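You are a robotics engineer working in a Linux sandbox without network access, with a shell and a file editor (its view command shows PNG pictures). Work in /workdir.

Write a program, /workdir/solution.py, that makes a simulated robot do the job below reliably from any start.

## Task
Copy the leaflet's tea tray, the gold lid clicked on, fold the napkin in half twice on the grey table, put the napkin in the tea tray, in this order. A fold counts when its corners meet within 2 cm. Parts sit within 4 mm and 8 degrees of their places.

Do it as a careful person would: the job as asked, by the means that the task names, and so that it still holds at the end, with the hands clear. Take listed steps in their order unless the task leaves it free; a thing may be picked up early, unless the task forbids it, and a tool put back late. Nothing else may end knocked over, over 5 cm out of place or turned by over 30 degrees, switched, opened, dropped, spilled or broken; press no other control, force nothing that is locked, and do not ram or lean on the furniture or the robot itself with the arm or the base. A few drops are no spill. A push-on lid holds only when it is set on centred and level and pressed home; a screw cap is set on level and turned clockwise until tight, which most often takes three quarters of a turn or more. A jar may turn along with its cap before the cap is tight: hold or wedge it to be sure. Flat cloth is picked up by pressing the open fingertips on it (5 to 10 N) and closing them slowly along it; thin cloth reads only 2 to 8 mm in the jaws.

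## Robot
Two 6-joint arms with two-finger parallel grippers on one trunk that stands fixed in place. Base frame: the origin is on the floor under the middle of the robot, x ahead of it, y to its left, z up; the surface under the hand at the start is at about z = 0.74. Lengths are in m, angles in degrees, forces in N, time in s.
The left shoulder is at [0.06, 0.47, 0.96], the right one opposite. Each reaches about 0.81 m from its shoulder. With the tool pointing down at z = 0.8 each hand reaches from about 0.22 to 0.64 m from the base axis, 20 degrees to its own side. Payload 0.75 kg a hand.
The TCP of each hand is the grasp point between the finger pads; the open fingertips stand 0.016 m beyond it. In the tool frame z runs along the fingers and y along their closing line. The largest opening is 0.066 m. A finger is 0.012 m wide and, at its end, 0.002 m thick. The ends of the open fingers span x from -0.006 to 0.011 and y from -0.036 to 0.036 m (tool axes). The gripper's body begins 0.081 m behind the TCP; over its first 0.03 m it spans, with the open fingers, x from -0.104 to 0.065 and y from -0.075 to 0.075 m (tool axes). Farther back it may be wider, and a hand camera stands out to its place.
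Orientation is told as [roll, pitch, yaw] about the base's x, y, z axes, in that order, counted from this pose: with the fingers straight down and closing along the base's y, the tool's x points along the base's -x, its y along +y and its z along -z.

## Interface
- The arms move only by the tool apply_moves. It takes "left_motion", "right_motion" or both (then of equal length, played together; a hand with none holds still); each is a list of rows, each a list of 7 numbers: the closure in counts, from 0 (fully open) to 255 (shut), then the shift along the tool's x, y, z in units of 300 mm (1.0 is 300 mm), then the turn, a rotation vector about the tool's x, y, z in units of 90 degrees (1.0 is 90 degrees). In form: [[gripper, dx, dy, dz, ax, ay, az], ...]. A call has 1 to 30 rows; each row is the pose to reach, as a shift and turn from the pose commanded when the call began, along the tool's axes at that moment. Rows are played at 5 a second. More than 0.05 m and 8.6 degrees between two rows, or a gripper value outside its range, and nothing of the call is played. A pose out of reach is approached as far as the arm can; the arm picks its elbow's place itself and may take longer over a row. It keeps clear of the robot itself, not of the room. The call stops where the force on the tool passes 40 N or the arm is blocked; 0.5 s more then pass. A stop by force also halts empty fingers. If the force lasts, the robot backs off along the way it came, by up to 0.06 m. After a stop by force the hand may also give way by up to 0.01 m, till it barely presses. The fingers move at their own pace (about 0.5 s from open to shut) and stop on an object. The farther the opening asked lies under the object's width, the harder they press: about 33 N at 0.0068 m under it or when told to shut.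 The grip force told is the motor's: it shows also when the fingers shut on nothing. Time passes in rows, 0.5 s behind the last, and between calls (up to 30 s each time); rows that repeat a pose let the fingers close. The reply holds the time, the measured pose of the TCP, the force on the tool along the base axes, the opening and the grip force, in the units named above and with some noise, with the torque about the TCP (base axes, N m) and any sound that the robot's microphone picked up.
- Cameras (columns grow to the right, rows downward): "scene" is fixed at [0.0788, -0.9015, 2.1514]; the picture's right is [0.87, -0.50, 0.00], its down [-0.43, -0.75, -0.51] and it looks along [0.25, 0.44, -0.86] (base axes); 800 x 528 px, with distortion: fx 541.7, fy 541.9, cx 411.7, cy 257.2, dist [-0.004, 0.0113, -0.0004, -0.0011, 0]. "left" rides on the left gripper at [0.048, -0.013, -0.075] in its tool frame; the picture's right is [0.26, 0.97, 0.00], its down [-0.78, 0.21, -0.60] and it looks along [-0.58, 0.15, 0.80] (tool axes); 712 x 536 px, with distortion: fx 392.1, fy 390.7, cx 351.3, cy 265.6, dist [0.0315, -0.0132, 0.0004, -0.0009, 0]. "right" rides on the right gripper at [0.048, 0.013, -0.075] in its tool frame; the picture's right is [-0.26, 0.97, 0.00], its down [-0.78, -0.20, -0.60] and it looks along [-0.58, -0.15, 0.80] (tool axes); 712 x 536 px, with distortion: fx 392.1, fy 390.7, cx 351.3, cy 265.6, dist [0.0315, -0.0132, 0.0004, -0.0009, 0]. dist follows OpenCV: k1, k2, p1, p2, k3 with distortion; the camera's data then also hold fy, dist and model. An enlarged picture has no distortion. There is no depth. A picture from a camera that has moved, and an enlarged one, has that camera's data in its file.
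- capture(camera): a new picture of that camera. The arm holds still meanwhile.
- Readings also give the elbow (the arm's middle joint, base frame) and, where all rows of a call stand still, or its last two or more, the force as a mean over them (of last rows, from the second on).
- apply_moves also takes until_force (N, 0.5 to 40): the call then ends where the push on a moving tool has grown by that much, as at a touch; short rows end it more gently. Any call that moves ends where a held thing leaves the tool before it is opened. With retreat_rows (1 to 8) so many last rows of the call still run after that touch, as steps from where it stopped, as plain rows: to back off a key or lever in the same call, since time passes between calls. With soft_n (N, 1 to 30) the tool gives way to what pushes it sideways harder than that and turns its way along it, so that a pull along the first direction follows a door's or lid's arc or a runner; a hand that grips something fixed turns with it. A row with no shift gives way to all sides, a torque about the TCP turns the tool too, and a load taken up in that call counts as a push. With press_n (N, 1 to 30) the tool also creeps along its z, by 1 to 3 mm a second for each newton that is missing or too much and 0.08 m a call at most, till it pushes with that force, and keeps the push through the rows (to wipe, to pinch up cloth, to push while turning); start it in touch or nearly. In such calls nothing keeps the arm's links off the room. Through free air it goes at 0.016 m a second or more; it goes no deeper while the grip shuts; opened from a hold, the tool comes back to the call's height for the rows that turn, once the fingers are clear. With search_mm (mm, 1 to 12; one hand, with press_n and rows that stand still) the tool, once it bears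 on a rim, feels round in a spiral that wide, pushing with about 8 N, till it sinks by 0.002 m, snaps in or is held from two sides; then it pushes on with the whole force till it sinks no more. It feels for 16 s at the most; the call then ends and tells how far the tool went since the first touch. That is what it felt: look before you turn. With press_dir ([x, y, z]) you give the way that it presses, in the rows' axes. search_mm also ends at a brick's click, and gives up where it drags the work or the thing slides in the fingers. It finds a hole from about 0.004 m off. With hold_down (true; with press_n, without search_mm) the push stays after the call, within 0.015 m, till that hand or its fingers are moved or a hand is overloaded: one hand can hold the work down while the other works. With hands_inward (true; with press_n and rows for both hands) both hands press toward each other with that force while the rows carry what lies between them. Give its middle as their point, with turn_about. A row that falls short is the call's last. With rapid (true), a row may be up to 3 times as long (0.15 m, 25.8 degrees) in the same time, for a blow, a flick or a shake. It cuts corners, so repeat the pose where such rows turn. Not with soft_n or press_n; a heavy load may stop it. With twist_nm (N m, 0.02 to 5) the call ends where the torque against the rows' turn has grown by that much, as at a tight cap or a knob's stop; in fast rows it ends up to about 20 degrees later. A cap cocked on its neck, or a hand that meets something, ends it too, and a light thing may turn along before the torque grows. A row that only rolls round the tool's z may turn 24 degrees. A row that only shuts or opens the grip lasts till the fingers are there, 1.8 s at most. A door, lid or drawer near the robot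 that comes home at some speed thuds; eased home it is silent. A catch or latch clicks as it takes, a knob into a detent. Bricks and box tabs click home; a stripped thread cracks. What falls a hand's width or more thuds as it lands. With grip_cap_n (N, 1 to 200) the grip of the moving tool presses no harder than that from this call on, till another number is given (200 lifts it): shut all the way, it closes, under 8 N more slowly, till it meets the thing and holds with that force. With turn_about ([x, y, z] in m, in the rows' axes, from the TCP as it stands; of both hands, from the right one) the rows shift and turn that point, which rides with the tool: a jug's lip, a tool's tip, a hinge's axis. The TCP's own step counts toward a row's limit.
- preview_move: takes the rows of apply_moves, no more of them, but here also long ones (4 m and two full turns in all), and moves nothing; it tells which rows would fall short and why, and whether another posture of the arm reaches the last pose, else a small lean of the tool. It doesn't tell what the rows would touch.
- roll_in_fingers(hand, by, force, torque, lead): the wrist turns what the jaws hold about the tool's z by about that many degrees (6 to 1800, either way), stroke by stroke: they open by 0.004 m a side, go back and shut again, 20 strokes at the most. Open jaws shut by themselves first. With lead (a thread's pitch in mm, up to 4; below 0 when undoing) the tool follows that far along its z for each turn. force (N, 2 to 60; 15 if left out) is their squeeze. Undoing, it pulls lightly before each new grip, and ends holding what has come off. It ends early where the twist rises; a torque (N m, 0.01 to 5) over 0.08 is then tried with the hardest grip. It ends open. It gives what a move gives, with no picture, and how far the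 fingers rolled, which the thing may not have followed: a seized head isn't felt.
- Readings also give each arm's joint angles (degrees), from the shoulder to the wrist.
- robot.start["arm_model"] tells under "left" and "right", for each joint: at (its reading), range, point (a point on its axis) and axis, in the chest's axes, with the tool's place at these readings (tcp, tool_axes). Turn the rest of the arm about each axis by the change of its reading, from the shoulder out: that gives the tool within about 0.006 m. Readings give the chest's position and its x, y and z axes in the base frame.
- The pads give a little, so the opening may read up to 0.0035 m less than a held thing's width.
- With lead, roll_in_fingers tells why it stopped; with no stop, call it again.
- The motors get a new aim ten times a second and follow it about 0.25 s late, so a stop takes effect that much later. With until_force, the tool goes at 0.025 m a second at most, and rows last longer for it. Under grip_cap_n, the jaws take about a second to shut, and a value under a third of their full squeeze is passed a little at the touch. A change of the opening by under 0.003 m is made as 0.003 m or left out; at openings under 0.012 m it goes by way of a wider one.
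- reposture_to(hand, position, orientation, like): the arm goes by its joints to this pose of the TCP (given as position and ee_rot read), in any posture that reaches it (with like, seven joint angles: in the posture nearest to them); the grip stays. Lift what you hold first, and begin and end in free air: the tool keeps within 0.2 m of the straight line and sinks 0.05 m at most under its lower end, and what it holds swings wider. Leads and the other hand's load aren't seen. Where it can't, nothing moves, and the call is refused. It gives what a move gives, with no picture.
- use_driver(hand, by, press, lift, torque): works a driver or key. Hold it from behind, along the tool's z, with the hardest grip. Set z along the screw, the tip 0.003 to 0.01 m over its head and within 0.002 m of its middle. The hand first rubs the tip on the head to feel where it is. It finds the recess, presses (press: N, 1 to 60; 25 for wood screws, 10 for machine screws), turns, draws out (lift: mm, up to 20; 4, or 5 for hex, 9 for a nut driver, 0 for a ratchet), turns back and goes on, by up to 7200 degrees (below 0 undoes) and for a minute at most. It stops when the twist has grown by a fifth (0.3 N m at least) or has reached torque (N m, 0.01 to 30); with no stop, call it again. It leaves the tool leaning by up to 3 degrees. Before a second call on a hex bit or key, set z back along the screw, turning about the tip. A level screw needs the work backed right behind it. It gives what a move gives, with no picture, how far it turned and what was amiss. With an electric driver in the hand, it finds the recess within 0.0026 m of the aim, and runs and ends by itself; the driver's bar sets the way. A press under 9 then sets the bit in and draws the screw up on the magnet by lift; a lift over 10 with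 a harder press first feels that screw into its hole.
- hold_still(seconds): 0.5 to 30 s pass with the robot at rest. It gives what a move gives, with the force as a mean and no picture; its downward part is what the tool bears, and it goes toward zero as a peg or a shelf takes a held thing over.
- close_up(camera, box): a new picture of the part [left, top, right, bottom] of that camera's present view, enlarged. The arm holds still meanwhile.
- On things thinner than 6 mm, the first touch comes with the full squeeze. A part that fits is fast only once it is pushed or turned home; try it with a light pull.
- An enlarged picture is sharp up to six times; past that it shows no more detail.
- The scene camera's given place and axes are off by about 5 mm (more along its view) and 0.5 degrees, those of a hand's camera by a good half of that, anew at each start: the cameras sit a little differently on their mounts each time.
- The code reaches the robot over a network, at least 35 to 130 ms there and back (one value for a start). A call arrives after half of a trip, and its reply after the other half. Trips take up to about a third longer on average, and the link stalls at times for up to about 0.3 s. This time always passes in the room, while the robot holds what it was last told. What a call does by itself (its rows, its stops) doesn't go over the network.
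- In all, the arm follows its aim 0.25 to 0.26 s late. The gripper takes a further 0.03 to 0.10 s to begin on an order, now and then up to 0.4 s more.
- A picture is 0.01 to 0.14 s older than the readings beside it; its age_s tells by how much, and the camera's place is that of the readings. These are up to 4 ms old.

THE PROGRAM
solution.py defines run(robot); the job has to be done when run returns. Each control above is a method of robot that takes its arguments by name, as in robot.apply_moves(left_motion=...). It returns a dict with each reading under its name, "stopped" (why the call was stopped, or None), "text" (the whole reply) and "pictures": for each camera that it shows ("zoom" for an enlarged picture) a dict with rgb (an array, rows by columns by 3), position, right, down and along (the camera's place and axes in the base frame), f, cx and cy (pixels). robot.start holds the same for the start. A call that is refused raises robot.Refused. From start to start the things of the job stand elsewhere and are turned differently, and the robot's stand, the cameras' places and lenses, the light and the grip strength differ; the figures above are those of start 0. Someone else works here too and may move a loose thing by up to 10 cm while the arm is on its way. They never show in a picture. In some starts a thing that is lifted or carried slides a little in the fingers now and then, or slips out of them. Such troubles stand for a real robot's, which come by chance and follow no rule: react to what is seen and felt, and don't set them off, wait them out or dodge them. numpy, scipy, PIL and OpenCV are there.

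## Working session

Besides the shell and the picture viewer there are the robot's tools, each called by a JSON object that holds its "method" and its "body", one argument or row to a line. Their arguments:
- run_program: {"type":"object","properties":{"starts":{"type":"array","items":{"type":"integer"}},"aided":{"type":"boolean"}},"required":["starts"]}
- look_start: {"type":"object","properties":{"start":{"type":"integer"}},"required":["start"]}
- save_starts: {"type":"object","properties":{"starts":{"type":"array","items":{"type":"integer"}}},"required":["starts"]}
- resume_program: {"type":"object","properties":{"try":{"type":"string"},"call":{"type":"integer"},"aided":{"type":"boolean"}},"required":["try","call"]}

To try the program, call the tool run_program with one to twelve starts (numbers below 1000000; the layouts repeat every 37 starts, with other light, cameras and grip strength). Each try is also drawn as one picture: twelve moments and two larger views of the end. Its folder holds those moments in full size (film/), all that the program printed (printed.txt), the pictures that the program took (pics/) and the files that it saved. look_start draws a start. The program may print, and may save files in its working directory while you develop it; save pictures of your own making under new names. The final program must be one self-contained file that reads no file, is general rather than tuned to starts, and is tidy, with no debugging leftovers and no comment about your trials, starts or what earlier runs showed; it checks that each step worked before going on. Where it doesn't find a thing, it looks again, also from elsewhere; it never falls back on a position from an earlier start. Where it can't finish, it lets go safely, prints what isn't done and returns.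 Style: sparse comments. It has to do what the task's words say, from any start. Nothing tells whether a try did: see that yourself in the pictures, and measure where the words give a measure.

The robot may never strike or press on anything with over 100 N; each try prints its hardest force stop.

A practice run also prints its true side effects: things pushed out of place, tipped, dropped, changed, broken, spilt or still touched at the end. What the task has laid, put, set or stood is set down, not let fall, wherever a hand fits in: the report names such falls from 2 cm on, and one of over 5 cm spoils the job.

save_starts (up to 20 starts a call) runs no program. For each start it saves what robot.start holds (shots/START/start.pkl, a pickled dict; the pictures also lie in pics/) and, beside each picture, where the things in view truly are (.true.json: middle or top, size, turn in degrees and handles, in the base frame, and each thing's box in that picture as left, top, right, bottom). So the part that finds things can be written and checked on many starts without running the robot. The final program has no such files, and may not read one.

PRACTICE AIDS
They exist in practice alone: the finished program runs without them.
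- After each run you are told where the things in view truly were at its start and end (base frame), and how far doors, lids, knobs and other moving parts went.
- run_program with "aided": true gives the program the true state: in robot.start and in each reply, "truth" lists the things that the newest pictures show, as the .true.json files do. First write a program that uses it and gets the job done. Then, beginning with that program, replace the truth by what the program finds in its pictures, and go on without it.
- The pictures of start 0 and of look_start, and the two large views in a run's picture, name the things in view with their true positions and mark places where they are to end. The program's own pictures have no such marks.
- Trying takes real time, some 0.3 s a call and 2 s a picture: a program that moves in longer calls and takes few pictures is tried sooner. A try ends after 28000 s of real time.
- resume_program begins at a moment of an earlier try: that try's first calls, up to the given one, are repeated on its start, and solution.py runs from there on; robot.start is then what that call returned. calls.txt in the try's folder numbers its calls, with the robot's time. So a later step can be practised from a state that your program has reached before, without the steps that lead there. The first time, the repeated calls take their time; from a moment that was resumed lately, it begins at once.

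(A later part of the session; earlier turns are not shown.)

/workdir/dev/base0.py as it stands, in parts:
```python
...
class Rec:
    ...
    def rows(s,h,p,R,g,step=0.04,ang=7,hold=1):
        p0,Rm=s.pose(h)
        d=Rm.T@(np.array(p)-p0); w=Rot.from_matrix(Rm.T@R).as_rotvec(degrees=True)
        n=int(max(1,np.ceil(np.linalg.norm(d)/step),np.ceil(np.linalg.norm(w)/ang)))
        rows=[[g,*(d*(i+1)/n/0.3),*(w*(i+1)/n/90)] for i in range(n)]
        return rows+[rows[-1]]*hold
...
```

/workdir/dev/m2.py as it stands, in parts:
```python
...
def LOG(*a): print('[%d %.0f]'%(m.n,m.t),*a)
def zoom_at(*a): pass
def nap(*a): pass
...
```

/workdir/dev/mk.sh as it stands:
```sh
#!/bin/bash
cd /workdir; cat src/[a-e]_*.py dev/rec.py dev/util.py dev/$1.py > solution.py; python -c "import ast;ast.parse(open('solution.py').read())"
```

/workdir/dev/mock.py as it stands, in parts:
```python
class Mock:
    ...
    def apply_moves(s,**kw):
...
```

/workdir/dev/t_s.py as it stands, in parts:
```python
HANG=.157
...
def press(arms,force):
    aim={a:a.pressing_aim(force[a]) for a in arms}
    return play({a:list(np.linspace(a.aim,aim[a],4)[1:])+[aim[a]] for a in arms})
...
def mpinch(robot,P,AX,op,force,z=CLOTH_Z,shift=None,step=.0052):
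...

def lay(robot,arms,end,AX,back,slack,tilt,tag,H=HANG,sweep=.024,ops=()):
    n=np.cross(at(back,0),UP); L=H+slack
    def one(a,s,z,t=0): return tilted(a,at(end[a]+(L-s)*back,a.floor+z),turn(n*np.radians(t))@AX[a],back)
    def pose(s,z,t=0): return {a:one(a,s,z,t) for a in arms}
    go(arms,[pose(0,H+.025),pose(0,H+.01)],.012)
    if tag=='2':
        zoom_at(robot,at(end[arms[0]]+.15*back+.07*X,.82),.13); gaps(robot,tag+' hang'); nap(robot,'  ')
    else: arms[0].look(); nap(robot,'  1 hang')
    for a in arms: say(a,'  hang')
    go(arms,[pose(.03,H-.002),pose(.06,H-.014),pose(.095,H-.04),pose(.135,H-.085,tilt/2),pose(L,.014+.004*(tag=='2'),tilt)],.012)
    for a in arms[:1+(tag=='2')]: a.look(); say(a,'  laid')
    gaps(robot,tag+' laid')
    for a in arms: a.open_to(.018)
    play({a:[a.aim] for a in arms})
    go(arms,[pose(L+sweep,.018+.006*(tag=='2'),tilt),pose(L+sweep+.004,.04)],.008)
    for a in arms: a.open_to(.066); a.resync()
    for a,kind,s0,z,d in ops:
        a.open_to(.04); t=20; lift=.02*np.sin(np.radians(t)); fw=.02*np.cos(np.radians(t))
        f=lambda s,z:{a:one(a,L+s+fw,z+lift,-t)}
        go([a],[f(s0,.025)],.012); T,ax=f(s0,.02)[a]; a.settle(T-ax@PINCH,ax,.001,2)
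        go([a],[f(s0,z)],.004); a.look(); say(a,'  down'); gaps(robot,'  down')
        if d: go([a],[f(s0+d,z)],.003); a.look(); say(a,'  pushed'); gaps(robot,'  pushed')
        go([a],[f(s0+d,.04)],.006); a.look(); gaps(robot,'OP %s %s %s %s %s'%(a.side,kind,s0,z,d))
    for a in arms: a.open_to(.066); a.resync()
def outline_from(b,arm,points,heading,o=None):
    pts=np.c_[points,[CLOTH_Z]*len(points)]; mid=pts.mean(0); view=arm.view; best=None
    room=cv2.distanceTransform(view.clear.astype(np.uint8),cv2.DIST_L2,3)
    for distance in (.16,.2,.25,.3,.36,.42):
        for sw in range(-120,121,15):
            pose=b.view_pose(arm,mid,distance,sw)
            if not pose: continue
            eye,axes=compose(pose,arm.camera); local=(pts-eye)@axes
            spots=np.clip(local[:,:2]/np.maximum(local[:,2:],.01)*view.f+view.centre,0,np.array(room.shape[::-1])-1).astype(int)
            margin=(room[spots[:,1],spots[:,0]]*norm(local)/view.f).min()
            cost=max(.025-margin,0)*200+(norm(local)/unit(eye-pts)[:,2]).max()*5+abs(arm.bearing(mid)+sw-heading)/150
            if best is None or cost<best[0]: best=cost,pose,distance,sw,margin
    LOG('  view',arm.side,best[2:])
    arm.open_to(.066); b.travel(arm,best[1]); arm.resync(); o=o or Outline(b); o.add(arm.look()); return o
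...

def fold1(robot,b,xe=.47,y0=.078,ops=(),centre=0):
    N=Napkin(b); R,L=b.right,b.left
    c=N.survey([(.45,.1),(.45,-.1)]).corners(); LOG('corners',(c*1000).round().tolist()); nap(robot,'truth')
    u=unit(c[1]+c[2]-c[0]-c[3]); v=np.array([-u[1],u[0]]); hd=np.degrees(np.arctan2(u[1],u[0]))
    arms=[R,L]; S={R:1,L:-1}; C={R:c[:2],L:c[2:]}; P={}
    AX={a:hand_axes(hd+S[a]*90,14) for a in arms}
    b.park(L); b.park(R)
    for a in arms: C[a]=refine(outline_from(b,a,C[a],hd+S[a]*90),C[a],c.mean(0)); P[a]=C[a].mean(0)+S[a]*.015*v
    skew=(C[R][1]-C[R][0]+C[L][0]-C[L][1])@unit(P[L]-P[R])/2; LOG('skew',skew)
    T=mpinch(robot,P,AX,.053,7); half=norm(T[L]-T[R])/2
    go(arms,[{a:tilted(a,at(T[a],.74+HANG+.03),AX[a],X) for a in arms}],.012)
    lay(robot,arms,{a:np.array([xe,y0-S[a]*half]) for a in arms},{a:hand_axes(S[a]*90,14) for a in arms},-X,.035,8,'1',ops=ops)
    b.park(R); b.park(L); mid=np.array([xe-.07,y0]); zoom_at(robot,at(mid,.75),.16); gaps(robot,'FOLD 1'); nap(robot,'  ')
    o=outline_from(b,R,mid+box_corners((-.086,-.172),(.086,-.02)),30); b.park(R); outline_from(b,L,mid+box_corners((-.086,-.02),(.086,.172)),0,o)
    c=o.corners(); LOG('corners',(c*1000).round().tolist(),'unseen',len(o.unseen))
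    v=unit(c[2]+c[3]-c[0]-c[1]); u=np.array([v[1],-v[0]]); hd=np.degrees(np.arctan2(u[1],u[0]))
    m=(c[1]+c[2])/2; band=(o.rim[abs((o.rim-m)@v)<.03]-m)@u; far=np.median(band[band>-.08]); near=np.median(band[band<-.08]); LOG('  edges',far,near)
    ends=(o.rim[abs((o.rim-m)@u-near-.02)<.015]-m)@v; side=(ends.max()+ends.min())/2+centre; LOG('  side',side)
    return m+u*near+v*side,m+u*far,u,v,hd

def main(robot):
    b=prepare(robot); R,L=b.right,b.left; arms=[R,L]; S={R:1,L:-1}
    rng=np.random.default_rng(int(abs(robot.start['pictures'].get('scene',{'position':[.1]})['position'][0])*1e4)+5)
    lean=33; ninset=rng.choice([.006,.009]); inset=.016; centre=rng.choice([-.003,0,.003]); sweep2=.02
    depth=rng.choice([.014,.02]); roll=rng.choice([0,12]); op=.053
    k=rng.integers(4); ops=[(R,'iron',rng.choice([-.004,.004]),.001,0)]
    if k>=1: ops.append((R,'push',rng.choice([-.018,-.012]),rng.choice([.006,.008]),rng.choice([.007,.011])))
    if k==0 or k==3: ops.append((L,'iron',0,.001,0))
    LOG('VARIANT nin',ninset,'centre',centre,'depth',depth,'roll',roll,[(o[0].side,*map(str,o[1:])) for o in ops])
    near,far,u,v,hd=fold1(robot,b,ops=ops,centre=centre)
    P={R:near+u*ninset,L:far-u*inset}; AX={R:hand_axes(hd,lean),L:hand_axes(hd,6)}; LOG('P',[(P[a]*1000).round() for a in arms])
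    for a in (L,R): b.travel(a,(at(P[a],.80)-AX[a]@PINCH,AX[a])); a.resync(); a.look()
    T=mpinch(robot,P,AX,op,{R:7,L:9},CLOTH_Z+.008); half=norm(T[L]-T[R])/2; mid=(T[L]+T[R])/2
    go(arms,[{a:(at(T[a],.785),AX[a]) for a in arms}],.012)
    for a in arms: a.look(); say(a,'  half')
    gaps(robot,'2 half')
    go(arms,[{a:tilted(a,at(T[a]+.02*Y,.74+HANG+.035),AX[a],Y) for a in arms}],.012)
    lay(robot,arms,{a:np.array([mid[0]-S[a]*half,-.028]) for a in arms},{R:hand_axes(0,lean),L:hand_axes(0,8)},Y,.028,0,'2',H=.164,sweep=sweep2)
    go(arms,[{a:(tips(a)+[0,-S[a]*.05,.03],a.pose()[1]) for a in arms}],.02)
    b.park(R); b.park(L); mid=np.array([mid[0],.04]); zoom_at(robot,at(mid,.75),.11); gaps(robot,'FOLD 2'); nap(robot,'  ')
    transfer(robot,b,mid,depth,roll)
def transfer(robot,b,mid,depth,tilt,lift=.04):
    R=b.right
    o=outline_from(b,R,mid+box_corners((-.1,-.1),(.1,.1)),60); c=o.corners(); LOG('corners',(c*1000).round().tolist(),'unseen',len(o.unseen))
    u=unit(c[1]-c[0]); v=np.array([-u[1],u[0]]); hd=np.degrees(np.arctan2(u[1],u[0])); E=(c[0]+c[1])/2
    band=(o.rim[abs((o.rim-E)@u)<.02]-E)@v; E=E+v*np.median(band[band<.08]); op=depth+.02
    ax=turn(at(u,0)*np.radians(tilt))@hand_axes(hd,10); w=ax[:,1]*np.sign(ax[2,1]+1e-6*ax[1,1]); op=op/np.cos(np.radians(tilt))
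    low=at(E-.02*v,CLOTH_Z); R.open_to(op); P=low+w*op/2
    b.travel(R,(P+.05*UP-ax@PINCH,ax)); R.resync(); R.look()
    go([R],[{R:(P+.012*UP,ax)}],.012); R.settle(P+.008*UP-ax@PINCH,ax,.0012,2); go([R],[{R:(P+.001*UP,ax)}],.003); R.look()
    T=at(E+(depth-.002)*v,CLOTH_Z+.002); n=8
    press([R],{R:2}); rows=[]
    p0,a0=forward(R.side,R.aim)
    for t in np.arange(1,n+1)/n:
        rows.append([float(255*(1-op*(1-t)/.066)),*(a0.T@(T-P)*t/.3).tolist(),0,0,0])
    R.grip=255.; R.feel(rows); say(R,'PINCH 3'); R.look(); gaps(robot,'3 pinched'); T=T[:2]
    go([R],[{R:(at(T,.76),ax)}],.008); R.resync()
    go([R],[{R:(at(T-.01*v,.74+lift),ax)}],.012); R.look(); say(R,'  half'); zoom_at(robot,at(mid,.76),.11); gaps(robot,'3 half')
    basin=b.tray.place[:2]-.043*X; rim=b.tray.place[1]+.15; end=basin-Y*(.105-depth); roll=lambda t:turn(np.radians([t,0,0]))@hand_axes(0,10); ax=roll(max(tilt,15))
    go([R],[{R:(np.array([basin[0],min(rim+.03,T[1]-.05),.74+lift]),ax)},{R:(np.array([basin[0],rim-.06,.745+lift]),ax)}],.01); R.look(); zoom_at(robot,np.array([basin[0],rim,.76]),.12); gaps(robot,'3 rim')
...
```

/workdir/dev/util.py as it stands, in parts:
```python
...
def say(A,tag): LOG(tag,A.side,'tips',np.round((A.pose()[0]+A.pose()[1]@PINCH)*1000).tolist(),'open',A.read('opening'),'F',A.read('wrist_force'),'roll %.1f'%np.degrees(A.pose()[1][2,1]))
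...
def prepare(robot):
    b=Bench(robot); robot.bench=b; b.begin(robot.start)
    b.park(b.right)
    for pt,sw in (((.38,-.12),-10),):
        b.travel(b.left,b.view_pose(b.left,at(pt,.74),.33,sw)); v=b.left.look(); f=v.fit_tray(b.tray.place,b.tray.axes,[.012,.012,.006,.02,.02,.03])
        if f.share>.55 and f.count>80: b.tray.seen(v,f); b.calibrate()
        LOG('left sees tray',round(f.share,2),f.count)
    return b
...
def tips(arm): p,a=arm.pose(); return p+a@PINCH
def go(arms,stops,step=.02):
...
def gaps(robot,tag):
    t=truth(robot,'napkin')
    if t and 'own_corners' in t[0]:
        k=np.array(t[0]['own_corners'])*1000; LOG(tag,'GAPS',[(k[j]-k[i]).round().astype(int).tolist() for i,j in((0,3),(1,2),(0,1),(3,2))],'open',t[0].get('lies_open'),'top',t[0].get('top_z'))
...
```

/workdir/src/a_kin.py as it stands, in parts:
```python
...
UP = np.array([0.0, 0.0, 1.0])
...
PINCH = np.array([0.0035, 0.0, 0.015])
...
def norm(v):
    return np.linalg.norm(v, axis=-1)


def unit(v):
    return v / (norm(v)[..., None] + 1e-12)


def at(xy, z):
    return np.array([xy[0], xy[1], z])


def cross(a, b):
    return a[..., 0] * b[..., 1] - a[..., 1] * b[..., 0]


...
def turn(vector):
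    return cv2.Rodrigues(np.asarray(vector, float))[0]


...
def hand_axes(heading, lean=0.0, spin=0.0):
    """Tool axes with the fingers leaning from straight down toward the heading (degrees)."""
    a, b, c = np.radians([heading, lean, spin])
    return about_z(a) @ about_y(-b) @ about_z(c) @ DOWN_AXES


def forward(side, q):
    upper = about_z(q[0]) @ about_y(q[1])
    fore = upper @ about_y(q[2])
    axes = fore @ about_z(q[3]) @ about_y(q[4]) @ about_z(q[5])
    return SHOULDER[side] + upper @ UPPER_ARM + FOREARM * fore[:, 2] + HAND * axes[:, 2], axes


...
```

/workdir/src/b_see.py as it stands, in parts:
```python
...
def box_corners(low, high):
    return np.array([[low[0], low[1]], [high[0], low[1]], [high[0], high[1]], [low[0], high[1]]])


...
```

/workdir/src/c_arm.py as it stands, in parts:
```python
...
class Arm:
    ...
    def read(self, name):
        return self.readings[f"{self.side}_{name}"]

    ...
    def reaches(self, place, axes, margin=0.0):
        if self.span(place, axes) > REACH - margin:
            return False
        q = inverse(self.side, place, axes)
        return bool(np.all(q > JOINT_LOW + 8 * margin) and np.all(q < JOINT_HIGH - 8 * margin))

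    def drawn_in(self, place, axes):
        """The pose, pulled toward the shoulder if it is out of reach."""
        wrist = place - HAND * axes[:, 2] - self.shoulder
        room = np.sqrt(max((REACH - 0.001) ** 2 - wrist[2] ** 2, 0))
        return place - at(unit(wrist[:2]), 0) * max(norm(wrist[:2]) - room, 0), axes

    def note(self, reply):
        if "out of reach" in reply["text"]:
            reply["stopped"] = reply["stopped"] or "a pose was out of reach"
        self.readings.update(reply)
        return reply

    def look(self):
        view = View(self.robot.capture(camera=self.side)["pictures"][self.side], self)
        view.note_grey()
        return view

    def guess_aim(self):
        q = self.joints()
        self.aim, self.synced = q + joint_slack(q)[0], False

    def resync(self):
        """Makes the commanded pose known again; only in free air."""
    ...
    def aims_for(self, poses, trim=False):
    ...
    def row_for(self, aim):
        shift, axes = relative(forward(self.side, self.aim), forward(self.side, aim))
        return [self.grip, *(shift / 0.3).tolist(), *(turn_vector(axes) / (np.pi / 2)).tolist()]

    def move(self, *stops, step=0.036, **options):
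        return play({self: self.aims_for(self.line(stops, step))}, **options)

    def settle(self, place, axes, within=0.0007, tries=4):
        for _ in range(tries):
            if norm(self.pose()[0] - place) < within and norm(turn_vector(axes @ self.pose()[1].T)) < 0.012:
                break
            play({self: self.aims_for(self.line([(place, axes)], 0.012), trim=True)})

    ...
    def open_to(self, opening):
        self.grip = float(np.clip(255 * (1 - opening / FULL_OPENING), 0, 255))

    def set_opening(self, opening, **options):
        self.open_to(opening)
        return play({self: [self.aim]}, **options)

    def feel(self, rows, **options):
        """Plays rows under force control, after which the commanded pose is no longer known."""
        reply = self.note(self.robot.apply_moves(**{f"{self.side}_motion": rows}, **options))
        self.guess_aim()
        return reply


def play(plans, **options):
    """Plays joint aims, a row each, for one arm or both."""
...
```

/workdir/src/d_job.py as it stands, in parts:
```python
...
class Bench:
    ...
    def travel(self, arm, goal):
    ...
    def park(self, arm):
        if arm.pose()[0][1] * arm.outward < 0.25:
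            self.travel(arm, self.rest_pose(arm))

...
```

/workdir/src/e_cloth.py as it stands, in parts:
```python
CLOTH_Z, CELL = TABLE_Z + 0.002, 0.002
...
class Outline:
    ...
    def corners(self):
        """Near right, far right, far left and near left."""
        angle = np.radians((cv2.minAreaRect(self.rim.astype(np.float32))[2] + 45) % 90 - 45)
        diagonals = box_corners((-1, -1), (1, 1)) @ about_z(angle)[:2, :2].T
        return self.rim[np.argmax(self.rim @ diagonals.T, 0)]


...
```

```bash
cd /workdir && python - <<'EOF'
s=open('dev/t_s.py').read()
a=s.index('def lay('); b=s.index('def outline_from')
lay='''def lay(robot,arms,end,AX,back,L,prof,speed,tilt,tag,sweep=.024):
    n=np.cross(at(back,0),UP); prof=np.array(prof+[(L,.014+.004*(tag=='2'))])
    def one(a,s,z,t=0): return tilted(a,at(end[a]+(L-s)*back,a.floor+z),turn(n*np.radians(t))@AX[a],back,True)
    def pose(s,z,t=0): return {a:one(a,s,z,t) for a in arms}
    go(arms,[pose(0,prof[0,1]+.02),pose(0,prof[0,1])],.012)
    if tag=='2':
        zoom_at(robot,at(end[arms[0]]+.15*back+.07*X,.82),.13); gaps(robot,tag+' hang'); nap(robot,'  ')
    else: arms[0].look(); nap(robot,'  1 hang')
    for a in arms: say(a,'  hang')
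    run=np.r_[0,np.cumsum(norm(np.diff(prof,axis=0)))]; k=int(np.ceil((run[-1]-.012)/speed))
    d=np.r_[np.linspace(0,run[-1]-.012,k+1)[1:],run[-1]-.003,run[-1]]
    ps=[pose(np.interp(x,run,prof[:,0]),np.interp(x,run,prof[:,1]),tilt*max(2*x/run[-1]-1,0)) for x in d]
    aims={a:a.aims_for([a.drawn_in(p[a][0]-p[a][1]@PINCH,p[a][1]) for p in ps]) for a in arms}
    t0=robot.last['time']
    r=arms[0].note(robot.apply_moves(**{a.side+'_motion':[a.row_for(q) for q in aims[a]] for a in arms},rapid=True))
    LOG('  lay rows',len(ps),'time',round(r['time']-t0,2))
    for a in arms:
        a.aim=aims[a][-1]
        if r['stopped']: a.guess_aim()
    for a in arms[:1+(tag=='2')]: a.look(); say(a,'  laid')
    gaps(robot,tag+' laid')
    for a in arms: a.open_to(.018)
    play({a:[a.aim] for a in arms})
    go(arms,[pose(L+sweep,.018+.006*(tag=='2'),tilt),pose(L+sweep+.004,.04)],.008)
    for a in arms: a.open_to(.066); a.resync()
def tilted(a,T,ax,d,quiet=False):
    n=np.cross(UP,at(d,0))
    for t in sorted(range(-60,61,1),key=abs):
        r=turn(n*np.radians(t))@ax
        if a.reaches(T-r@PINCH,r,.004): return T,r
    LOG('   no tilt reaches',a.side,T.round(3))
    return T,ax
'''
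s=s[:a]+lay+s[b:]
s=s.replace("def fold1(robot,b,xe=.47,y0=.078,ops=(),centre=0):","def fold1(robot,b,speed,xe=.47,y0=.078,centre=0):")
s=s.replace("-X,.035,8,'1',ops=ops)","-X,.215,[(0,.165),(.085,.151),(.125,.122),(.17,.072)],speed,8,'1')")
a=s.index('def main(')
s=s[:a]+'''def main(robot):
    b=prepare(robot); R,L=b.right,b.left; arms=[R,L]; S={R:1,L:-1}
    rng=np.random.default_rng(int(abs(robot.start['pictures'].get('scene',{'position':[.1]})['position'][0])*1e4)+7)
    lean=33; ninset=.0075; inset=.016; centre=0; sweep2=.02
    depth=rng.choice([.034,.04,.045]); roll=rng.choice([0,2.5,4]); op=.053
    speed=rng.choice([.014,.03,.05,.08])
    LOG('VARIANT speed',speed,'depth',depth,'roll',roll)
    near,far,u,v,hd=fold1(robot,b,speed,centre=centre)
    P={R:near+u*ninset,L:far-u*inset}; AX={R:hand_axes(hd,lean),L:hand_axes(hd,6)}; LOG('P',[(P[a]*1000).round() for a in arms])
    for a in (L,R): b.travel(a,(at(P[a],.80)-AX[a]@PINCH,AX[a])); a.resync(); a.look()
    T=mpinch(robot,P,AX,op,{R:7,L:9},CLOTH_Z+.008); half=norm(T[L]-T[R])/2; mid=(T[L]+T[R])/2
    go(arms,[{a:(at(T[a],.785),AX[a]) for a in arms}],.012)
    go(arms,[{a:tilted(a,at(T[a]+.02*Y,.74+HANG+.035),AX[a],Y) for a in arms}],.012)
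    lay(robot,arms,{a:np.array([mid[0]-S[a]*half,-.045]) for a in arms},{R:hand_axes(0,lean),L:hand_axes(0,8)},Y,.225,[(0,.166),(.085,.152),(.125,.125),(.17,.075)],speed,0,'2',sweep=sweep2)
    go(arms,[{a:(tips(a)+[0,-S[a]*.05,.03],a.pose()[1]) for a in arms}],.02)
    b.park(R); b.park(L); mid=np.array([mid[0],.025]); zoom_at(robot,at(mid,.75),.11); gaps(robot,'FOLD 2'); nap(robot,'  ')
    transfer(robot,b,mid,depth,roll)
def transfer(robot,b,mid,depth,tilt,lift=.04):
    R=b.right
    o=outline_from(b,R,mid+box_corners((-.1,-.1),(.1,.1)),60); c=o.corners(); LOG('corners',(c*1000).round().tolist(),'unseen',len(o.unseen))
    u=unit(c[1]-c[0]); v=np.array([-u[1],u[0]]); hd=np.degrees(np.arctan2(u[1],u[0])); E=(c[0]+c[1])/2
    band=(o.rim[abs((o.rim-E)@u)<.02]-E)@v; E=E+v*np.median(band[band<.08]); op=depth+.016
    ax=turn(at(u,0)*np.radians(tilt))@hand_axes(hd,10)
    P=at(E+(depth-op/2)*v,CLOTH_Z+.003); R.open_to(op)
    b.travel(R,(P+.05*UP-ax@PINCH,ax)); R.resync(); R.look()
    go([R],[{R:(P+.016*UP,ax)}],.012); R.settle(P+.012*UP-ax@PINCH,ax,.0012,2); go([R],[{R:(P+.001*UP,ax)}],.003)
    press([R],{R:5}); R.look(); say(R,'  pressed'); gaps(robot,'3 pressed')
    p0,a0=forward(R.side,R.aim); n=11; rows=[]; inner=tips(R)[:2]+v*op/2
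    for t in np.arange(0,n+1)/n:
        rows.append([float(255*(1-op*(1-t)/.066)),*(a0.T@at(v,0)*(op/2-.002)*min(t+1.5/n,1)/.3).tolist(),0,0,0])
    R.grip=255.; R.feel(rows); say(R,'PINCH 3'); LOG('  inner moved',((tips(R)[:2]+v*R.read('opening')/2-inner)*1000).round(1)); R.look(); gaps(robot,'3 pinched'); T=tips(R)[:2]
    go([R],[{R:(at(T,.76),ax)}],.008); R.resync()
    go([R],[{R:(at(T-.01*v,.74+lift),ax)}],.012); R.look(); say(R,'  half'); zoom_at(robot,at(mid,.76),.11); gaps(robot,'3 half')
    basin=b.tray.place[:2]-.043*X; rim=b.tray.place[1]+.15; end=basin-Y*(.105-depth); roll=lambda t:turn(np.radians([t,0,0]))@hand_axes(0,10); ax=roll(max(tilt,15))
    go([R],[{R:(np.array([basin[0],min(rim+.03,T[1]-.05),.74+lift]),ax)},{R:(np.array([basin[0],rim-.06,.745+lift]),ax)}],.01); R.look(); zoom_at(robot,np.array([basin[0],rim,.76]),.12); gaps(robot,'3 rim')
    go([R],[{R:(at(end+.04*Y,.746+lift*.8),ax)},{R:(at(end,.76),roll(30))}],.01); R.look(); gaps(robot,'3 laid')
    R.set_opening(.018); go([R],[{R:(at(end-depth*Y,.775),roll(30))},{R:(at(end-(depth+.01)*Y,.82),roll(20))}],.008)
    R.open_to(.066); R.move((R.pose()[0]+[0,-.05,.1],R.pose()[1])); R.look(); zoom_at(robot,at(basin,.75),.12); gaps(robot,'END'); nap(robot,'  ')
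'''
open('dev/t_t.py','w').write(s)
EOF
cat dev/m2.py | head -40; timeout 550 python dev/m2.py 49 t_t 2>&1 | tail -50
```

```text
# mock with a pinch that always holds, and a napkin that shrinks after each lay
exec(open('/workdir/dev/lab.py').read()); exec(open('/workdir/dev/mock.py').read()); exec(open('/workdir/dev/util.py').read()); exec(open('/workdir/dev/%s.py'%sys.argv[2]).read())
m=Mock(int(sys.argv[1])); t0=time.time()
def LOG(*a): print('[%d %.0f]'%(m.n,m.t),*a)
def zoom_at(*a): pass
def nap(*a): pass
_grip=m.grip
def grip(h,g): _grip(h,g); m.op[h]=max(m.op[h],.002)
m.grip=grip
_z=lay
def lay(robot,arms,end,AX,back,slack,tilt,tag,*k,**kw):
    w=.1715 if '1' in tag else .086; O=np.mean(list(end.values()),0)-.015*back
    m.nap=np.c_[O+box_corners([0,-w],[.1715,w])@np.array([back,[-back[1],back[0]]]),[.741]*4]; return _z(robot,arms,end,AX,back,slack,tilt,tag,*k,**kw)
main(m)
[13 21] left sees tray 0.84 449
[13 21] VARIANT speed 0.05 depth 0.034 roll 0.0
[23 35] corners [[286.0, -76.0], [622.0, -82.0], [624.0, 260.0], [284.0, 266.0]]
[24 38]   view right (0.25, 45, np.float64(0.0434319620825163))
[26 41]   corner [-4.  0.]
[26 41]   corner [-2.  0.]
[26 41]   view left (0.25, -60, np.float64(0.028602791904453938))
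[28 45]   corner [ 0. -2.]
[28 45]   corner [2. 0.]
[28 45] skew -0.0032312765119303644
[34 63] PINCH right off [-8.5 -8.9 -1. ] roll 1.6 op 0.002 [0, 0, 0]
[34 63] PINCH left off [-5.   2.8 -1.1] roll -1.2 op 0.002 [0, 0, 0]
Traceback (most recent call last):
  File "/workdir/dev/m2.py", line 14, in <module>
    main(m)
    ~~~~^^^
  File "<string>", line 114, in main
  File "<string>", line 98, in fold1
  File "/workdir/dev/m2.py", line 12, in lay
    w=.1715 if '1' in tag else .086; O=np.mean(list(end.values()),0)-.015*back
               ^^^^^^^^^^
TypeError: argument of type 'numpy.float64' is not iterable
```

```bash
cd /workdir && sed -i "s/t0=robot.last\['time'\]/t0=arms[0].readings['time']/" dev/t_t.py && python - <<'EOF'
s=open('dev/m2.py').read()
s=s.replace("def lay(robot,arms,end,AX,back,slack,tilt,tag,*k,**kw):\n    w=.1715 if '1' in tag else .086;","def lay(robot,arms,end,AX,back,*k,**kw):\n    w=.1715 if abs(back[0])>.5 else .086;").replace("back,slack,tilt,tag,*k,**kw)\nmain","back,*k,**kw)\nmain")
open('dev/m2.py','w').write(s)
EOF
grep -n "rapid\|0.05\|8.6" dev/mock.py | head; timeout 550 python dev/m2.py 49 t_t 2>&1 | tail -40
```

```text
47:        for w in np.arange(s.op[h],want,-.0005):
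62:                if norm(d[0])>.05 or norm(turn_vector(d[1]))>np.radians(8.6): raise s.Refused('row too far')
[13 21] left sees tray 0.84 449
[13 21] VARIANT speed 0.05 depth 0.034 roll 0.0
[23 35] corners [[286.0, -76.0], [622.0, -82.0], [624.0, 260.0], [284.0, 266.0]]
[24 38]   view right (0.25, 45, np.float64(0.0434319620825163))
[26 41]   corner [-4.  0.]
[26 41]   corner [-2.  0.]
[26 41]   view left (0.25, -60, np.float64(0.028602791904453938))
[28 45]   corner [ 0. -2.]
[28 45]   corner [2. 0.]
[28 45] skew -0.0032312765119303644
[34 63] PINCH right off [-8.5 -8.9 -1. ] roll 1.6 op 0.002 [0, 0, 0]
[34 63] PINCH left off [-5.   2.8 -1.1] roll -1.2 op 0.002 [0, 0, 0]
[39 84]   hang right tips [255.0, -83.0, 904.0] open 0.002 F [0, 0, 0] roll -0.0
[39 84]   hang left tips [255.0, 239.0, 904.0] open 0.002 F [0, 0, 0] roll -0.0
[40 88]   lay rows 8 time 4.4
[41 88]   laid right tips [470.0, -83.0, 753.0] open 0.002 F [0, 0, 0] roll 8.0
[45 101]   view right (0.42, -30, np.float64(0.032159396388560975))
[48 108]   view left (0.42, 30, np.float64(0.03688789347761277))
[50 110] corners [[312.0, -92.0], [484.0, -90.0], [484.0, 250.0], [314.0, 248.0]] unseen 0
[50 110]   edges 0.0020029325132834676 -0.16802280267086336
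[50 110]   side -0.0024352835844327625
[50 110] P [array([323.,  78.]), array([470.,  80.])]
[60 134] PINCH right off [ -4.8 -10.7   0.4] roll -2.2 op 0.002 [0, 0, 0]
[60 134] PINCH left off [-7.7  6.3 -2.1] roll 1.4 op 0.002 [0, 0, 0]
[65 153]   hang right tips [318.0, 180.0, 905.0] open 0.002 F [0, 0, 0] roll 26.9
[65 153]   hang left tips [463.0, 180.0, 904.0] open 0.002 F [0, 0, 0] roll 0.0
Traceback (most recent call last):
  File "/workdir/dev/m2.py", line 14, in <module>
    main(m)
    ~~~~^^^
  File "<string>", line 120, in main
  File "/workdir/dev/m2.py", line 13, in lay
    m.nap=np.c_[O+box_corners([0,-w],[.1715,w])@np.array([back,[-back[1],back[0]]]),[.741]*4]; return _z(robot,arms,end,AX,back,*k,**kw)
                                                                                                      ~~^^^^^^^^^^^^^^^^^^^^^^^^^^^^^^^^
  File "<string>", line 46, in lay
  File "<string>", line 62, in apply_moves
Mock.Refused: row too far
```

```bash
cd /workdir && sed -n 55,62p dev/mock.py && sed -i "62s/if norm(d\[0\])>.05 or norm(turn_vector(d\[1\]))>np.radians(8.6)/if norm(d[0])>.05*(3 if kw.get('rapid') else 1) or norm(turn_vector(d[1]))>np.radians(8.6)*(3 if kw.get('rapid') else 1)/" dev/mock.py && timeout 550 python dev/m2.py 49 t_t 2>&1 | tail -16
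```

```text
        for h in s.q:
            rows=kw.get(h+'_motion')
            if rows is None: continue
            assert 1<=len(rows)<=30; base=s.cmd[h]; last=base
            for r in rows:
                assert len(r)==7 and all(type(x) in(float,int) for x in r),r
                pose=compose(base,(np.array(r[1:4])*.3,turn(np.array(r[4:])*np.pi/2))); d=relative(last,pose); last=pose
                if norm(d[0])>.05 or norm(turn_vector(d[1]))>np.radians(8.6): raise s.Refused('row too far')
[50 110]   edges 0.0020029325132834676 -0.16802280267086336
[50 110]   side -0.0024352835844327625
[50 110] P [array([323.,  78.]), array([470.,  80.])]
[60 134] PINCH right off [ -4.8 -10.7   0.4] roll -2.2 op 0.002 [0, 0, 0]
[60 134] PINCH left off [-7.7  6.3 -2.1] roll 1.4 op 0.002 [0, 0, 0]
[65 153]   hang right tips [318.0, 180.0, 905.0] open 0.002 F [0, 0, 0] roll 26.9
[65 153]   hang left tips [463.0, 180.0, 904.0] open 0.002 F [0, 0, 0] roll 0.0
[66 158]   lay rows 8 time 4.4
[67 158]   laid right tips [318.0, -45.0, 756.0] open 0.002 F [0, 0, 0] roll -0.0
[68 158]   laid left tips [463.0, -45.0, 756.0] open 0.002 F [0, 0, 0] roll -16.7
[73 173]   view right (0.42, 45, np.float64(0.02045729616568631))
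[75 177] corners [[302.0, -58.0], [474.0, -58.0], [474.0, 112.0], [302.0, 110.0]] unseen 0
[82 187]   pressed right tips [386.0, -51.0, 741.0] open 0.05 F [0, 0, 0] roll -0.7
[83 190] PINCH 3 right tips [385.0, -35.0, 741.0] open 0.002 F [0, 0, 0] roll -1.5
[83 190]   inner moved [-1.8 -7.5]
[87 194]   half right tips [385.0, -45.0, 780.0] open 0.002 F [0, 0, 0] roll -0.0
```

```bash
cd /workdir && dev/mk.sh t_t
```

```text
(no output)
```

{"method": "run_program", "body": {
  "starts": [12,49,86,123,160,197,234,271,308,345],
  "aided": true
}}

```text
start 12: the program ran to its end; ended at 192 s after 106 calls; force stops 0; side effects: none; picture: runs/026_start12/film.png
truly, at the start (base frame, m): small tea cup middle [0.302, 0.528, 0.767], turned -171.0 degrees; small tea cup middle [0.642, 0.343, 0.767], turned 64.0 degrees; honey pot middle [0.728, 0.306, 0.777], turned -121.0 degrees; honey pot lid middle [0.284, 0.393, 0.754], turned 155.0 degrees; tea caddy middle [0.428, 0.483, 0.773], turned 168.0 degrees; tea strainer middle [0.464, 0.576, 0.754], turned -94.0 degrees; caddy lid middle [0.5, 0.399, 0.748], turned -68.0 degrees; napkin middle [0.458, 0.088, 0.74], its own corners [[0.283, 0.267, 0.741], [0.283, -0.077, 0.741], [0.624, -0.084, 0.741], [0.625, 0.26, 0.741]], 100% lying open; grey table top [0.585, 0.06, 0.74], turned -90.0 degrees; tea tray top [0.396, -0.285, 0.746], turned -90.0 degrees; tea tray middle [0.44, -0.285, 0.749], turned -90.0 degrees
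truly, at the end (base frame, m): small tea cup middle [0.302, 0.528, 0.767], turned -171.0 degrees; small tea cup middle [0.642, 0.343, 0.767], turned 64.0 degrees; honey pot middle [0.728, 0.306, 0.777], turned -121.0 degrees; honey pot lid middle [0.284, 0.393, 0.754], turned 155.0 degrees; tea caddy middle [0.428, 0.483, 0.773], turned 168.0 degrees; tea strainer middle [0.464, 0.576, 0.754], turned -94.0 degrees; caddy lid middle [0.5, 0.399, 0.748], turned -68.0 degrees; napkin middle [0.387, -0.301, 0.75], its own corners [[0.287, -0.218, 0.747], [0.324, -0.223, 0.747], [0.332, -0.216, 0.747], [0.311, -0.204, 0.747]], 29% lying open; grey table top [0.585, 0.06, 0.74], turned -90.0 degrees; tea tray top [0.396, -0.285, 0.746], turned -90.0 degrees; tea tray middle [0.44, -0.285, 0.749], turned -90.0 degrees

start 49: the program ran to its end; ended at 194 s after 106 calls; force stops 0; side effects: none; picture: runs/026_start49/film.png
truly, at the start (base frame, m): small tea cup middle [0.302, 0.528, 0.767], turned -171.0 degrees; small tea cup middle [0.642, 0.343, 0.767], turned 64.0 degrees; honey pot middle [0.728, 0.306, 0.777], turned -121.0 degrees; honey pot lid middle [0.284, 0.393, 0.754], turned 155.0 degrees; tea caddy middle [0.428, 0.483, 0.773], turned 168.0 degrees; tea strainer middle [0.464, 0.576, 0.754], turned -94.0 degrees; caddy lid middle [0.5, 0.399, 0.748], turned -68.0 degrees; napkin middle [0.458, 0.088, 0.74], its own corners [[0.283, 0.267, 0.741], [0.283, -0.077, 0.741], [0.624, -0.084, 0.741], [0.625, 0.26, 0.741]], 100% lying open; grey table top [0.585, 0.06, 0.74], turned -90.0 degrees; tea tray top [0.396, -0.285, 0.746], turned -90.0 degrees; tea tray middle [0.44, -0.285, 0.749], turned -90.0 degrees
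truly, at the end (base frame, m): small tea cup middle [0.302, 0.528, 0.767], turned -171.0 degrees; small tea cup middle [0.642, 0.343, 0.767], turned 64.0 degrees; honey pot middle [0.728, 0.306, 0.777], turned -121.0 degrees; honey pot lid middle [0.284, 0.393, 0.754], turned 155.0 degrees; tea caddy middle [0.428, 0.483, 0.773], turned 168.0 degrees; tea strainer middle [0.464, 0.576, 0.754], turned -94.0 degrees; caddy lid middle [0.5, 0.399, 0.748], turned -68.0 degrees; napkin middle [0.393, -0.282, 0.75], its own corners [[0.301, -0.209, 0.747], [0.328, -0.193, 0.747], [0.33, -0.191, 0.747], [0.324, -0.191, 0.748]], 28% lying open; grey table top [0.585, 0.06, 0.74], turned -90.0 degrees; tea tray middle [0.44, -0.285, 0.749], turned -90.0 degrees

start 86: the program ran to its end; ended at 185 s after 107 calls; force stops 0; side effects: none; picture: runs/026_start86/film.png
truly, at the start (base frame, m): small tea cup middle [0.302, 0.528, 0.767], turned -171.0 degrees; small tea cup middle [0.642, 0.343, 0.767], turned 64.0 degrees; honey pot middle [0.728, 0.306, 0.777], turned -121.0 degrees; honey pot lid middle [0.284, 0.393, 0.754], turned 155.0 degrees; tea caddy middle [0.428, 0.484, 0.773], turned 168.0 degrees; tea strainer middle [0.464, 0.576, 0.754], turned -94.0 degrees; caddy lid middle [0.5, 0.4, 0.748], turned -68.0 degrees; napkin middle [0.458, 0.088, 0.74], its own corners [[0.283, 0.267, 0.741], [0.283, -0.076, 0.741], [0.624, -0.083, 0.741], [0.624, 0.26, 0.741]], 100% lying open; grey table top [0.585, 0.06, 0.74], turned -90.0 degrees; tea tray top [0.397, -0.285, 0.746], turned -90.0 degrees; tea tray middle [0.44, -0.285, 0.749], turned -90.0 degrees
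truly, at the end (base frame, m): small tea cup middle [0.302, 0.528, 0.767], turned -171.0 degrees; small tea cup middle [0.642, 0.343, 0.767], turned 64.0 degrees; honey pot middle [0.728, 0.306, 0.777], turned -121.0 degrees; honey pot lid middle [0.284, 0.393, 0.754], turned 155.0 degrees; tea caddy middle [0.428, 0.484, 0.773], turned 168.0 degrees; tea strainer middle [0.464, 0.576, 0.754], turned -94.0 degrees; caddy lid middle [0.5, 0.4, 0.748], turned -68.0 degrees; napkin middle [0.396, -0.294, 0.751], its own corners [[0.315, -0.204, 0.747], [0.332, -0.205, 0.747], [0.338, -0.196, 0.747], [0.34, -0.197, 0.748]], 27% lying open; grey table top [0.585, 0.06, 0.74], turned -90.0 degrees; tea tray top [0.397, -0.285, 0.746], turned -90.0 degrees; tea tray middle [0.44, -0.285, 0.749], turned -90.0 degrees

start 123: the program ran to its end; ended at 206 s after 112 calls; force stops 0; side effects: none; picture: runs/026_start123/film.png
truly, at the start (base frame, m): small tea cup middle [0.302, 0.528, 0.767], turned -171.0 degrees; small tea cup middle [0.642, 0.343, 0.767], turned 64.0 degrees; honey pot middle [0.728, 0.306, 0.777], turned -121.0 degrees; honey pot lid middle [0.284, 0.393, 0.754], turned 155.0 degrees; tea caddy middle [0.428, 0.483, 0.773], turned 168.0 degrees; tea strainer middle [0.464, 0.576, 0.754], turned -94.0 degrees; caddy lid middle [0.5, 0.399, 0.748], turned -68.0 degrees; napkin middle [0.458, 0.088, 0.74], its own corners [[0.283, 0.267, 0.741], [0.283, -0.077, 0.741], [0.624, -0.084, 0.741], [0.625, 0.26, 0.741]], 100% lying open; grey table top [0.585, 0.06, 0.74], turned -90.0 degrees; tea tray top [0.396, -0.285, 0.746], turned -90.0 degrees; tea tray middle [0.44, -0.285, 0.749], turned -90.0 degrees
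truly, at the end (base frame, m): small tea cup middle [0.302, 0.528, 0.767], turned -171.0 degrees; small tea cup middle [0.642, 0.343, 0.767], turned 64.0 degrees; honey pot middle [0.728, 0.306, 0.777], turned -121.0 degrees; honey pot lid middle [0.284, 0.393, 0.754], turned 155.0 degrees; tea caddy middle [0.428, 0.483, 0.773], turned 168.0 degrees; tea strainer middle [0.464, 0.576, 0.754], turned -94.0 degrees; caddy lid middle [0.5, 0.399, 0.748], turned -68.0 degrees; napkin middle [0.403, -0.285, 0.751], its own corners [[0.312, -0.203, 0.747], [0.34, -0.204, 0.747], [0.34, -0.191, 0.747], [0.335, -0.19, 0.748]], 27% lying open; grey table top [0.585, 0.06, 0.74], turned -90.0 degrees; tea tray middle [0.44, -0.285, 0.749], turned -90.0 degrees

start 160: the program ran to its end; ended at 192 s after 104 calls; force stops 0; side effects: none; picture: runs/026_start160/film.png
truly, at the start (base frame, m): small tea cup middle [0.302, 0.528, 0.767], turned -171.0 degrees; small tea cup middle [0.642, 0.343, 0.767], turned 64.0 degrees; honey pot middle [0.728, 0.306, 0.777], turned -121.0 degrees; honey pot lid middle [0.284, 0.393, 0.754], turned 155.0 degrees; tea caddy middle [0.428, 0.484, 0.773], turned 168.0 degrees; tea strainer middle [0.464, 0.576, 0.754], turned -94.0 degrees; caddy lid middle [0.5, 0.4, 0.748], turned -68.0 degrees; napkin middle [0.458, 0.088, 0.74], its own corners [[0.283, 0.267, 0.741], [0.283, -0.076, 0.741], [0.624, -0.083, 0.741], [0.624, 0.26, 0.741]], 100% lying open; grey table top [0.585, 0.06, 0.74], turned -90.0 degrees; tea tray top [0.397, -0.285, 0.746], turned -90.0 degrees; tea tray middle [0.44, -0.285, 0.749], turned -90.0 degrees
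truly, at the end (base frame, m): small tea cup middle [0.302, 0.528, 0.767], turned -171.0 degrees; small tea cup middle [0.642, 0.343, 0.767], turned 64.0 degrees; honey pot middle [0.728, 0.306, 0.777], turned -121.0 degrees; honey pot lid middle [0.284, 0.393, 0.754], turned 155.0 degrees; tea caddy middle [0.428, 0.484, 0.773], turned 168.0 degrees; tea strainer middle [0.464, 0.576, 0.754], turned -94.0 degrees; caddy lid middle [0.5, 0.4, 0.748], turned -68.0 degrees; napkin middle [0.392, -0.291, 0.75], its own corners [[0.305, -0.198, 0.747], [0.316, -0.23, 0.747], [0.329, -0.2, 0.747], [0.314, -0.198, 0.747]], 27% lying open; grey table top [0.585, 0.06, 0.74], turned -90.0 degrees; tea tray top [0.396, -0.285, 0.746], turned -90.0 degrees; tea tray middle [0.44, -0.285, 0.749], turned -90.0 degrees

start 197: the program ran to its end; ended at 191 s after 107 calls; force stops 0; side effects: none; picture: runs/026_start197/film.png
truly, at the start (base frame, m): small tea cup middle [0.302, 0.528, 0.767], turned -171.0 degrees; small tea cup middle [0.642, 0.343, 0.767], turned 64.0 degrees; honey pot middle [0.728, 0.306, 0.777], turned -121.0 degrees; honey pot lid middle [0.284, 0.393, 0.754], turned 155.0 degrees; tea caddy middle [0.428, 0.484, 0.773], turned 168.0 degrees; tea strainer middle [0.464, 0.576, 0.754], turned -94.0 degrees; caddy lid middle [0.5, 0.4, 0.748], turned -68.0 degrees; napkin middle [0.458, 0.088, 0.74], its own corners [[0.283, 0.267, 0.741], [0.283, -0.076, 0.741], [0.624, -0.083, 0.741], [0.624, 0.26, 0.741]], 100% lying open; grey table top [0.585, 0.06, 0.74], turned -90.0 degrees; tea tray top [0.397, -0.285, 0.746], turned -90.0 degrees; tea tray middle [0.44, -0.285, 0.749], turned -90.0 degrees
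truly, at the end (base frame, m): small tea cup middle [0.302, 0.528, 0.767], turned -171.0 degrees; small tea cup middle [0.642, 0.343, 0.767], turned 64.0 degrees; honey pot middle [0.728, 0.306, 0.777], turned -121.0 degrees; honey pot lid middle [0.284, 0.393, 0.754], turned 155.0 degrees; tea caddy middle [0.428, 0.484, 0.773], turned 168.0 degrees; tea strainer middle [0.464, 0.576, 0.754], turned -94.0 degrees; caddy lid middle [0.5, 0.4, 0.748], turned -68.0 degrees; napkin middle [0.397, -0.291, 0.75], its own corners [[0.31, -0.212, 0.749], [0.332, -0.206, 0.747], [0.324, -0.203, 0.748], [0.325, -0.202, 0.748]], 26% lying open; grey table top [0.585, 0.06, 0.74], turned -90.0 degrees; tea tray top [0.397, -0.285, 0.746], turned -90.0 degrees; tea tray middle [0.44, -0.285, 0.749], turned -90.0 degrees

start 234: the program ran to its end; ended at 188 s after 108 calls; force stops 0; side effects: none; picture: runs/026_start234/film.png
truly, at the start (base frame, m): small tea cup middle [0.302, 0.528, 0.767], turned -171.0 degrees; small tea cup middle [0.642, 0.343, 0.767], turned 64.0 degrees; honey pot middle [0.728, 0.306, 0.777], turned -121.0 degrees; honey pot lid middle [0.284, 0.393, 0.754], turned 155.0 degrees; tea caddy middle [0.428, 0.483, 0.773], turned 168.0 degrees; tea strainer middle [0.464, 0.576, 0.754], turned -94.0 degrees; caddy lid middle [0.5, 0.399, 0.748], turned -68.0 degrees; napkin middle [0.458, 0.088, 0.74], its own corners [[0.283, 0.267, 0.741], [0.283, -0.077, 0.741], [0.624, -0.084, 0.741], [0.625, 0.26, 0.741]], 100% lying open; grey table top [0.585, 0.06, 0.74], turned -90.0 degrees; tea tray top [0.396, -0.285, 0.746], turned -90.0 degrees; tea tray middle [0.44, -0.285, 0.749], turned -90.0 degrees
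truly, at the end (base frame, m): small tea cup middle [0.302, 0.528, 0.767], turned -171.0 degrees; small tea cup middle [0.642, 0.343, 0.767], turned 64.0 degrees; honey pot middle [0.728, 0.306, 0.777], turned -121.0 degrees; honey pot lid middle [0.284, 0.393, 0.754], turned 155.0 degrees; tea caddy middle [0.428, 0.483, 0.773], turned 168.0 degrees; caddy lid middle [0.5, 0.399, 0.748], turned -68.0 degrees; napkin middle [0.387, -0.28, 0.751], its own corners [[0.261, -0.254, 0.766], [0.323, -0.203, 0.747], [0.32, -0.185, 0.747], [0.313, -0.184, 0.748]], 31% lying open; grey table top [0.585, 0.06, 0.74], turned -90.0 degrees; tea tray top [0.396, -0.285, 0.746], turned -90.0 degrees; tea tray middle [0.44, -0.285, 0.749], turned -90.0 degrees

start 271: the program ran to its end; ended at 200 s after 104 calls; force stops 0; side effects: none; picture: runs/026_start271/film.png
truly, at the start (base frame, m): small tea cup middle [0.302, 0.528, 0.767], turned -171.0 degrees; small tea cup middle [0.642, 0.343, 0.767], turned 64.0 degrees; honey pot middle [0.728, 0.306, 0.777], turned -121.0 degrees; honey pot lid middle [0.284, 0.393, 0.754], turned 155.0 degrees; tea caddy middle [0.428, 0.483, 0.773], turned 168.0 degrees; tea strainer middle [0.464, 0.576, 0.754], turned -94.0 degrees; caddy lid middle [0.5, 0.399, 0.748], turned -68.0 degrees; napkin middle [0.458, 0.088, 0.74], its own corners [[0.283, 0.267, 0.741], [0.283, -0.077, 0.741], [0.624, -0.084, 0.741], [0.625, 0.26, 0.741]], 100% lying open; grey table top [0.585, 0.06, 0.74], turned -90.0 degrees; tea tray top [0.396, -0.285, 0.746], turned -90.0 degrees; tea tray middle [0.44, -0.285, 0.749], turned -90.0 degrees
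truly, at the end (base frame, m): small tea cup middle [0.302, 0.528, 0.767], turned -171.0 degrees; small tea cup middle [0.642, 0.343, 0.767], turned 64.0 degrees; honey pot middle [0.728, 0.306, 0.777], turned -121.0 degrees; honey pot lid middle [0.284, 0.393, 0.754], turned 155.0 degrees; tea caddy middle [0.428, 0.483, 0.773], turned 168.0 degrees; tea strainer middle [0.464, 0.576, 0.754], turned -94.0 degrees; caddy lid middle [0.5, 0.399, 0.748], turned -68.0 degrees; napkin middle [0.393, -0.296, 0.751], its own corners [[0.301, -0.209, 0.747], [0.337, -0.213, 0.746], [0.339, -0.204, 0.747], [0.323, -0.2, 0.747]], 27% lying open; grey table top [0.585, 0.06, 0.74], turned -90.0 degrees; tea tray top [0.396, -0.285, 0.746], turned -90.0 degrees; tea tray middle [0.44, -0.285, 0.749], turned -90.0 degrees

start 308: the program ran to its end; ended at 195 s after 107 calls; force stops 0; side effects: none; picture: runs/026_start308/film.png
truly, at the start (base frame, m): small tea cup middle [0.302, 0.528, 0.767], turned -171.0 degrees; small tea cup middle [0.642, 0.343, 0.767], turned 64.0 degrees; honey pot middle [0.728, 0.306, 0.777], turned -121.0 degrees; tea caddy middle [0.428, 0.483, 0.773], turned 168.0 degrees; tea strainer middle [0.464, 0.576, 0.754], turned -94.0 degrees; caddy lid middle [0.5, 0.399, 0.748], turned -68.0 degrees; napkin middle [0.458, 0.088, 0.74], its own corners [[0.283, 0.267, 0.741], [0.283, -0.077, 0.741], [0.624, -0.084, 0.741], [0.625, 0.26, 0.741]], 100% lying open; grey table top [0.585, 0.06, 0.74], turned -90.0 degrees; tea tray top [0.396, -0.285, 0.746], turned -90.0 degrees
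truly, at the end (base frame, m): small tea cup middle [0.302, 0.528, 0.767], turned -171.0 degrees; small tea cup middle [0.642, 0.343, 0.767], turned 64.0 degrees; honey pot middle [0.728, 0.306, 0.777], turned -121.0 degrees; honey pot lid middle [0.284, 0.393, 0.754], turned 155.0 degrees; tea caddy middle [0.428, 0.483, 0.773], turned 168.0 degrees; tea strainer middle [0.464, 0.576, 0.754], turned -94.0 degrees; caddy lid middle [0.5, 0.399, 0.748], turned -68.0 degrees; napkin middle [0.393, -0.27, 0.751], its own corners [[0.307, -0.191, 0.749], [0.322, -0.195, 0.747], [0.326, -0.177, 0.747], [0.32, -0.176, 0.748]], 28% lying open; grey table top [0.585, 0.06, 0.74], turned -90.0 degrees; tea tray middle [0.44, -0.285, 0.749], turned -90.0 degrees

start 345: the program ran to its end; ended at 202 s after 110 calls; force stops 0; side effects: none; picture: runs/026_start345/film.png
truly, at the start (base frame, m): small tea cup middle [0.302, 0.528, 0.767], turned -171.0 degrees; small tea cup middle [0.642, 0.343, 0.767], turned 64.0 degrees; honey pot middle [0.728, 0.306, 0.777], turned -121.0 degrees; honey pot lid middle [0.284, 0.393, 0.754], turned 155.0 degrees; tea caddy middle [0.428, 0.483, 0.773], turned 168.0 degrees; tea strainer middle [0.464, 0.576, 0.754], turned -94.0 degrees; caddy lid middle [0.5, 0.399, 0.748], turned -68.0 degrees; napkin middle [0.458, 0.088, 0.74], its own corners [[0.283, 0.267, 0.741], [0.283, -0.077, 0.741], [0.624, -0.084, 0.741], [0.625, 0.26, 0.741]], 100% lying open; grey table top [0.585, 0.06, 0.74], turned -90.0 degrees; tea tray top [0.396, -0.285, 0.746], turned -90.0 degrees
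truly, at the end (base frame, m): small tea cup middle [0.302, 0.528, 0.767], turned -171.0 degrees; small tea cup middle [0.642, 0.343, 0.767], turned 64.0 degrees; honey pot middle [0.728, 0.306, 0.777], turned -121.0 degrees; honey pot lid middle [0.284, 0.393, 0.754], turned 155.0 degrees; tea caddy middle [0.428, 0.483, 0.773], turned 168.0 degrees; tea strainer middle [0.464, 0.576, 0.754], turned -94.0 degrees; caddy lid middle [0.5, 0.399, 0.748], turned -68.0 degrees; napkin middle [0.405, -0.29, 0.751], its own corners [[0.333, -0.198, 0.747], [0.341, -0.203, 0.747], [0.353, -0.183, 0.747], [0.361, -0.186, 0.748]], 27% lying open; grey table top [0.585, 0.06, 0.74], turned -90.0 degrees; tea tray middle [0.44, -0.285, 0.749], turned -90.0 degrees
```

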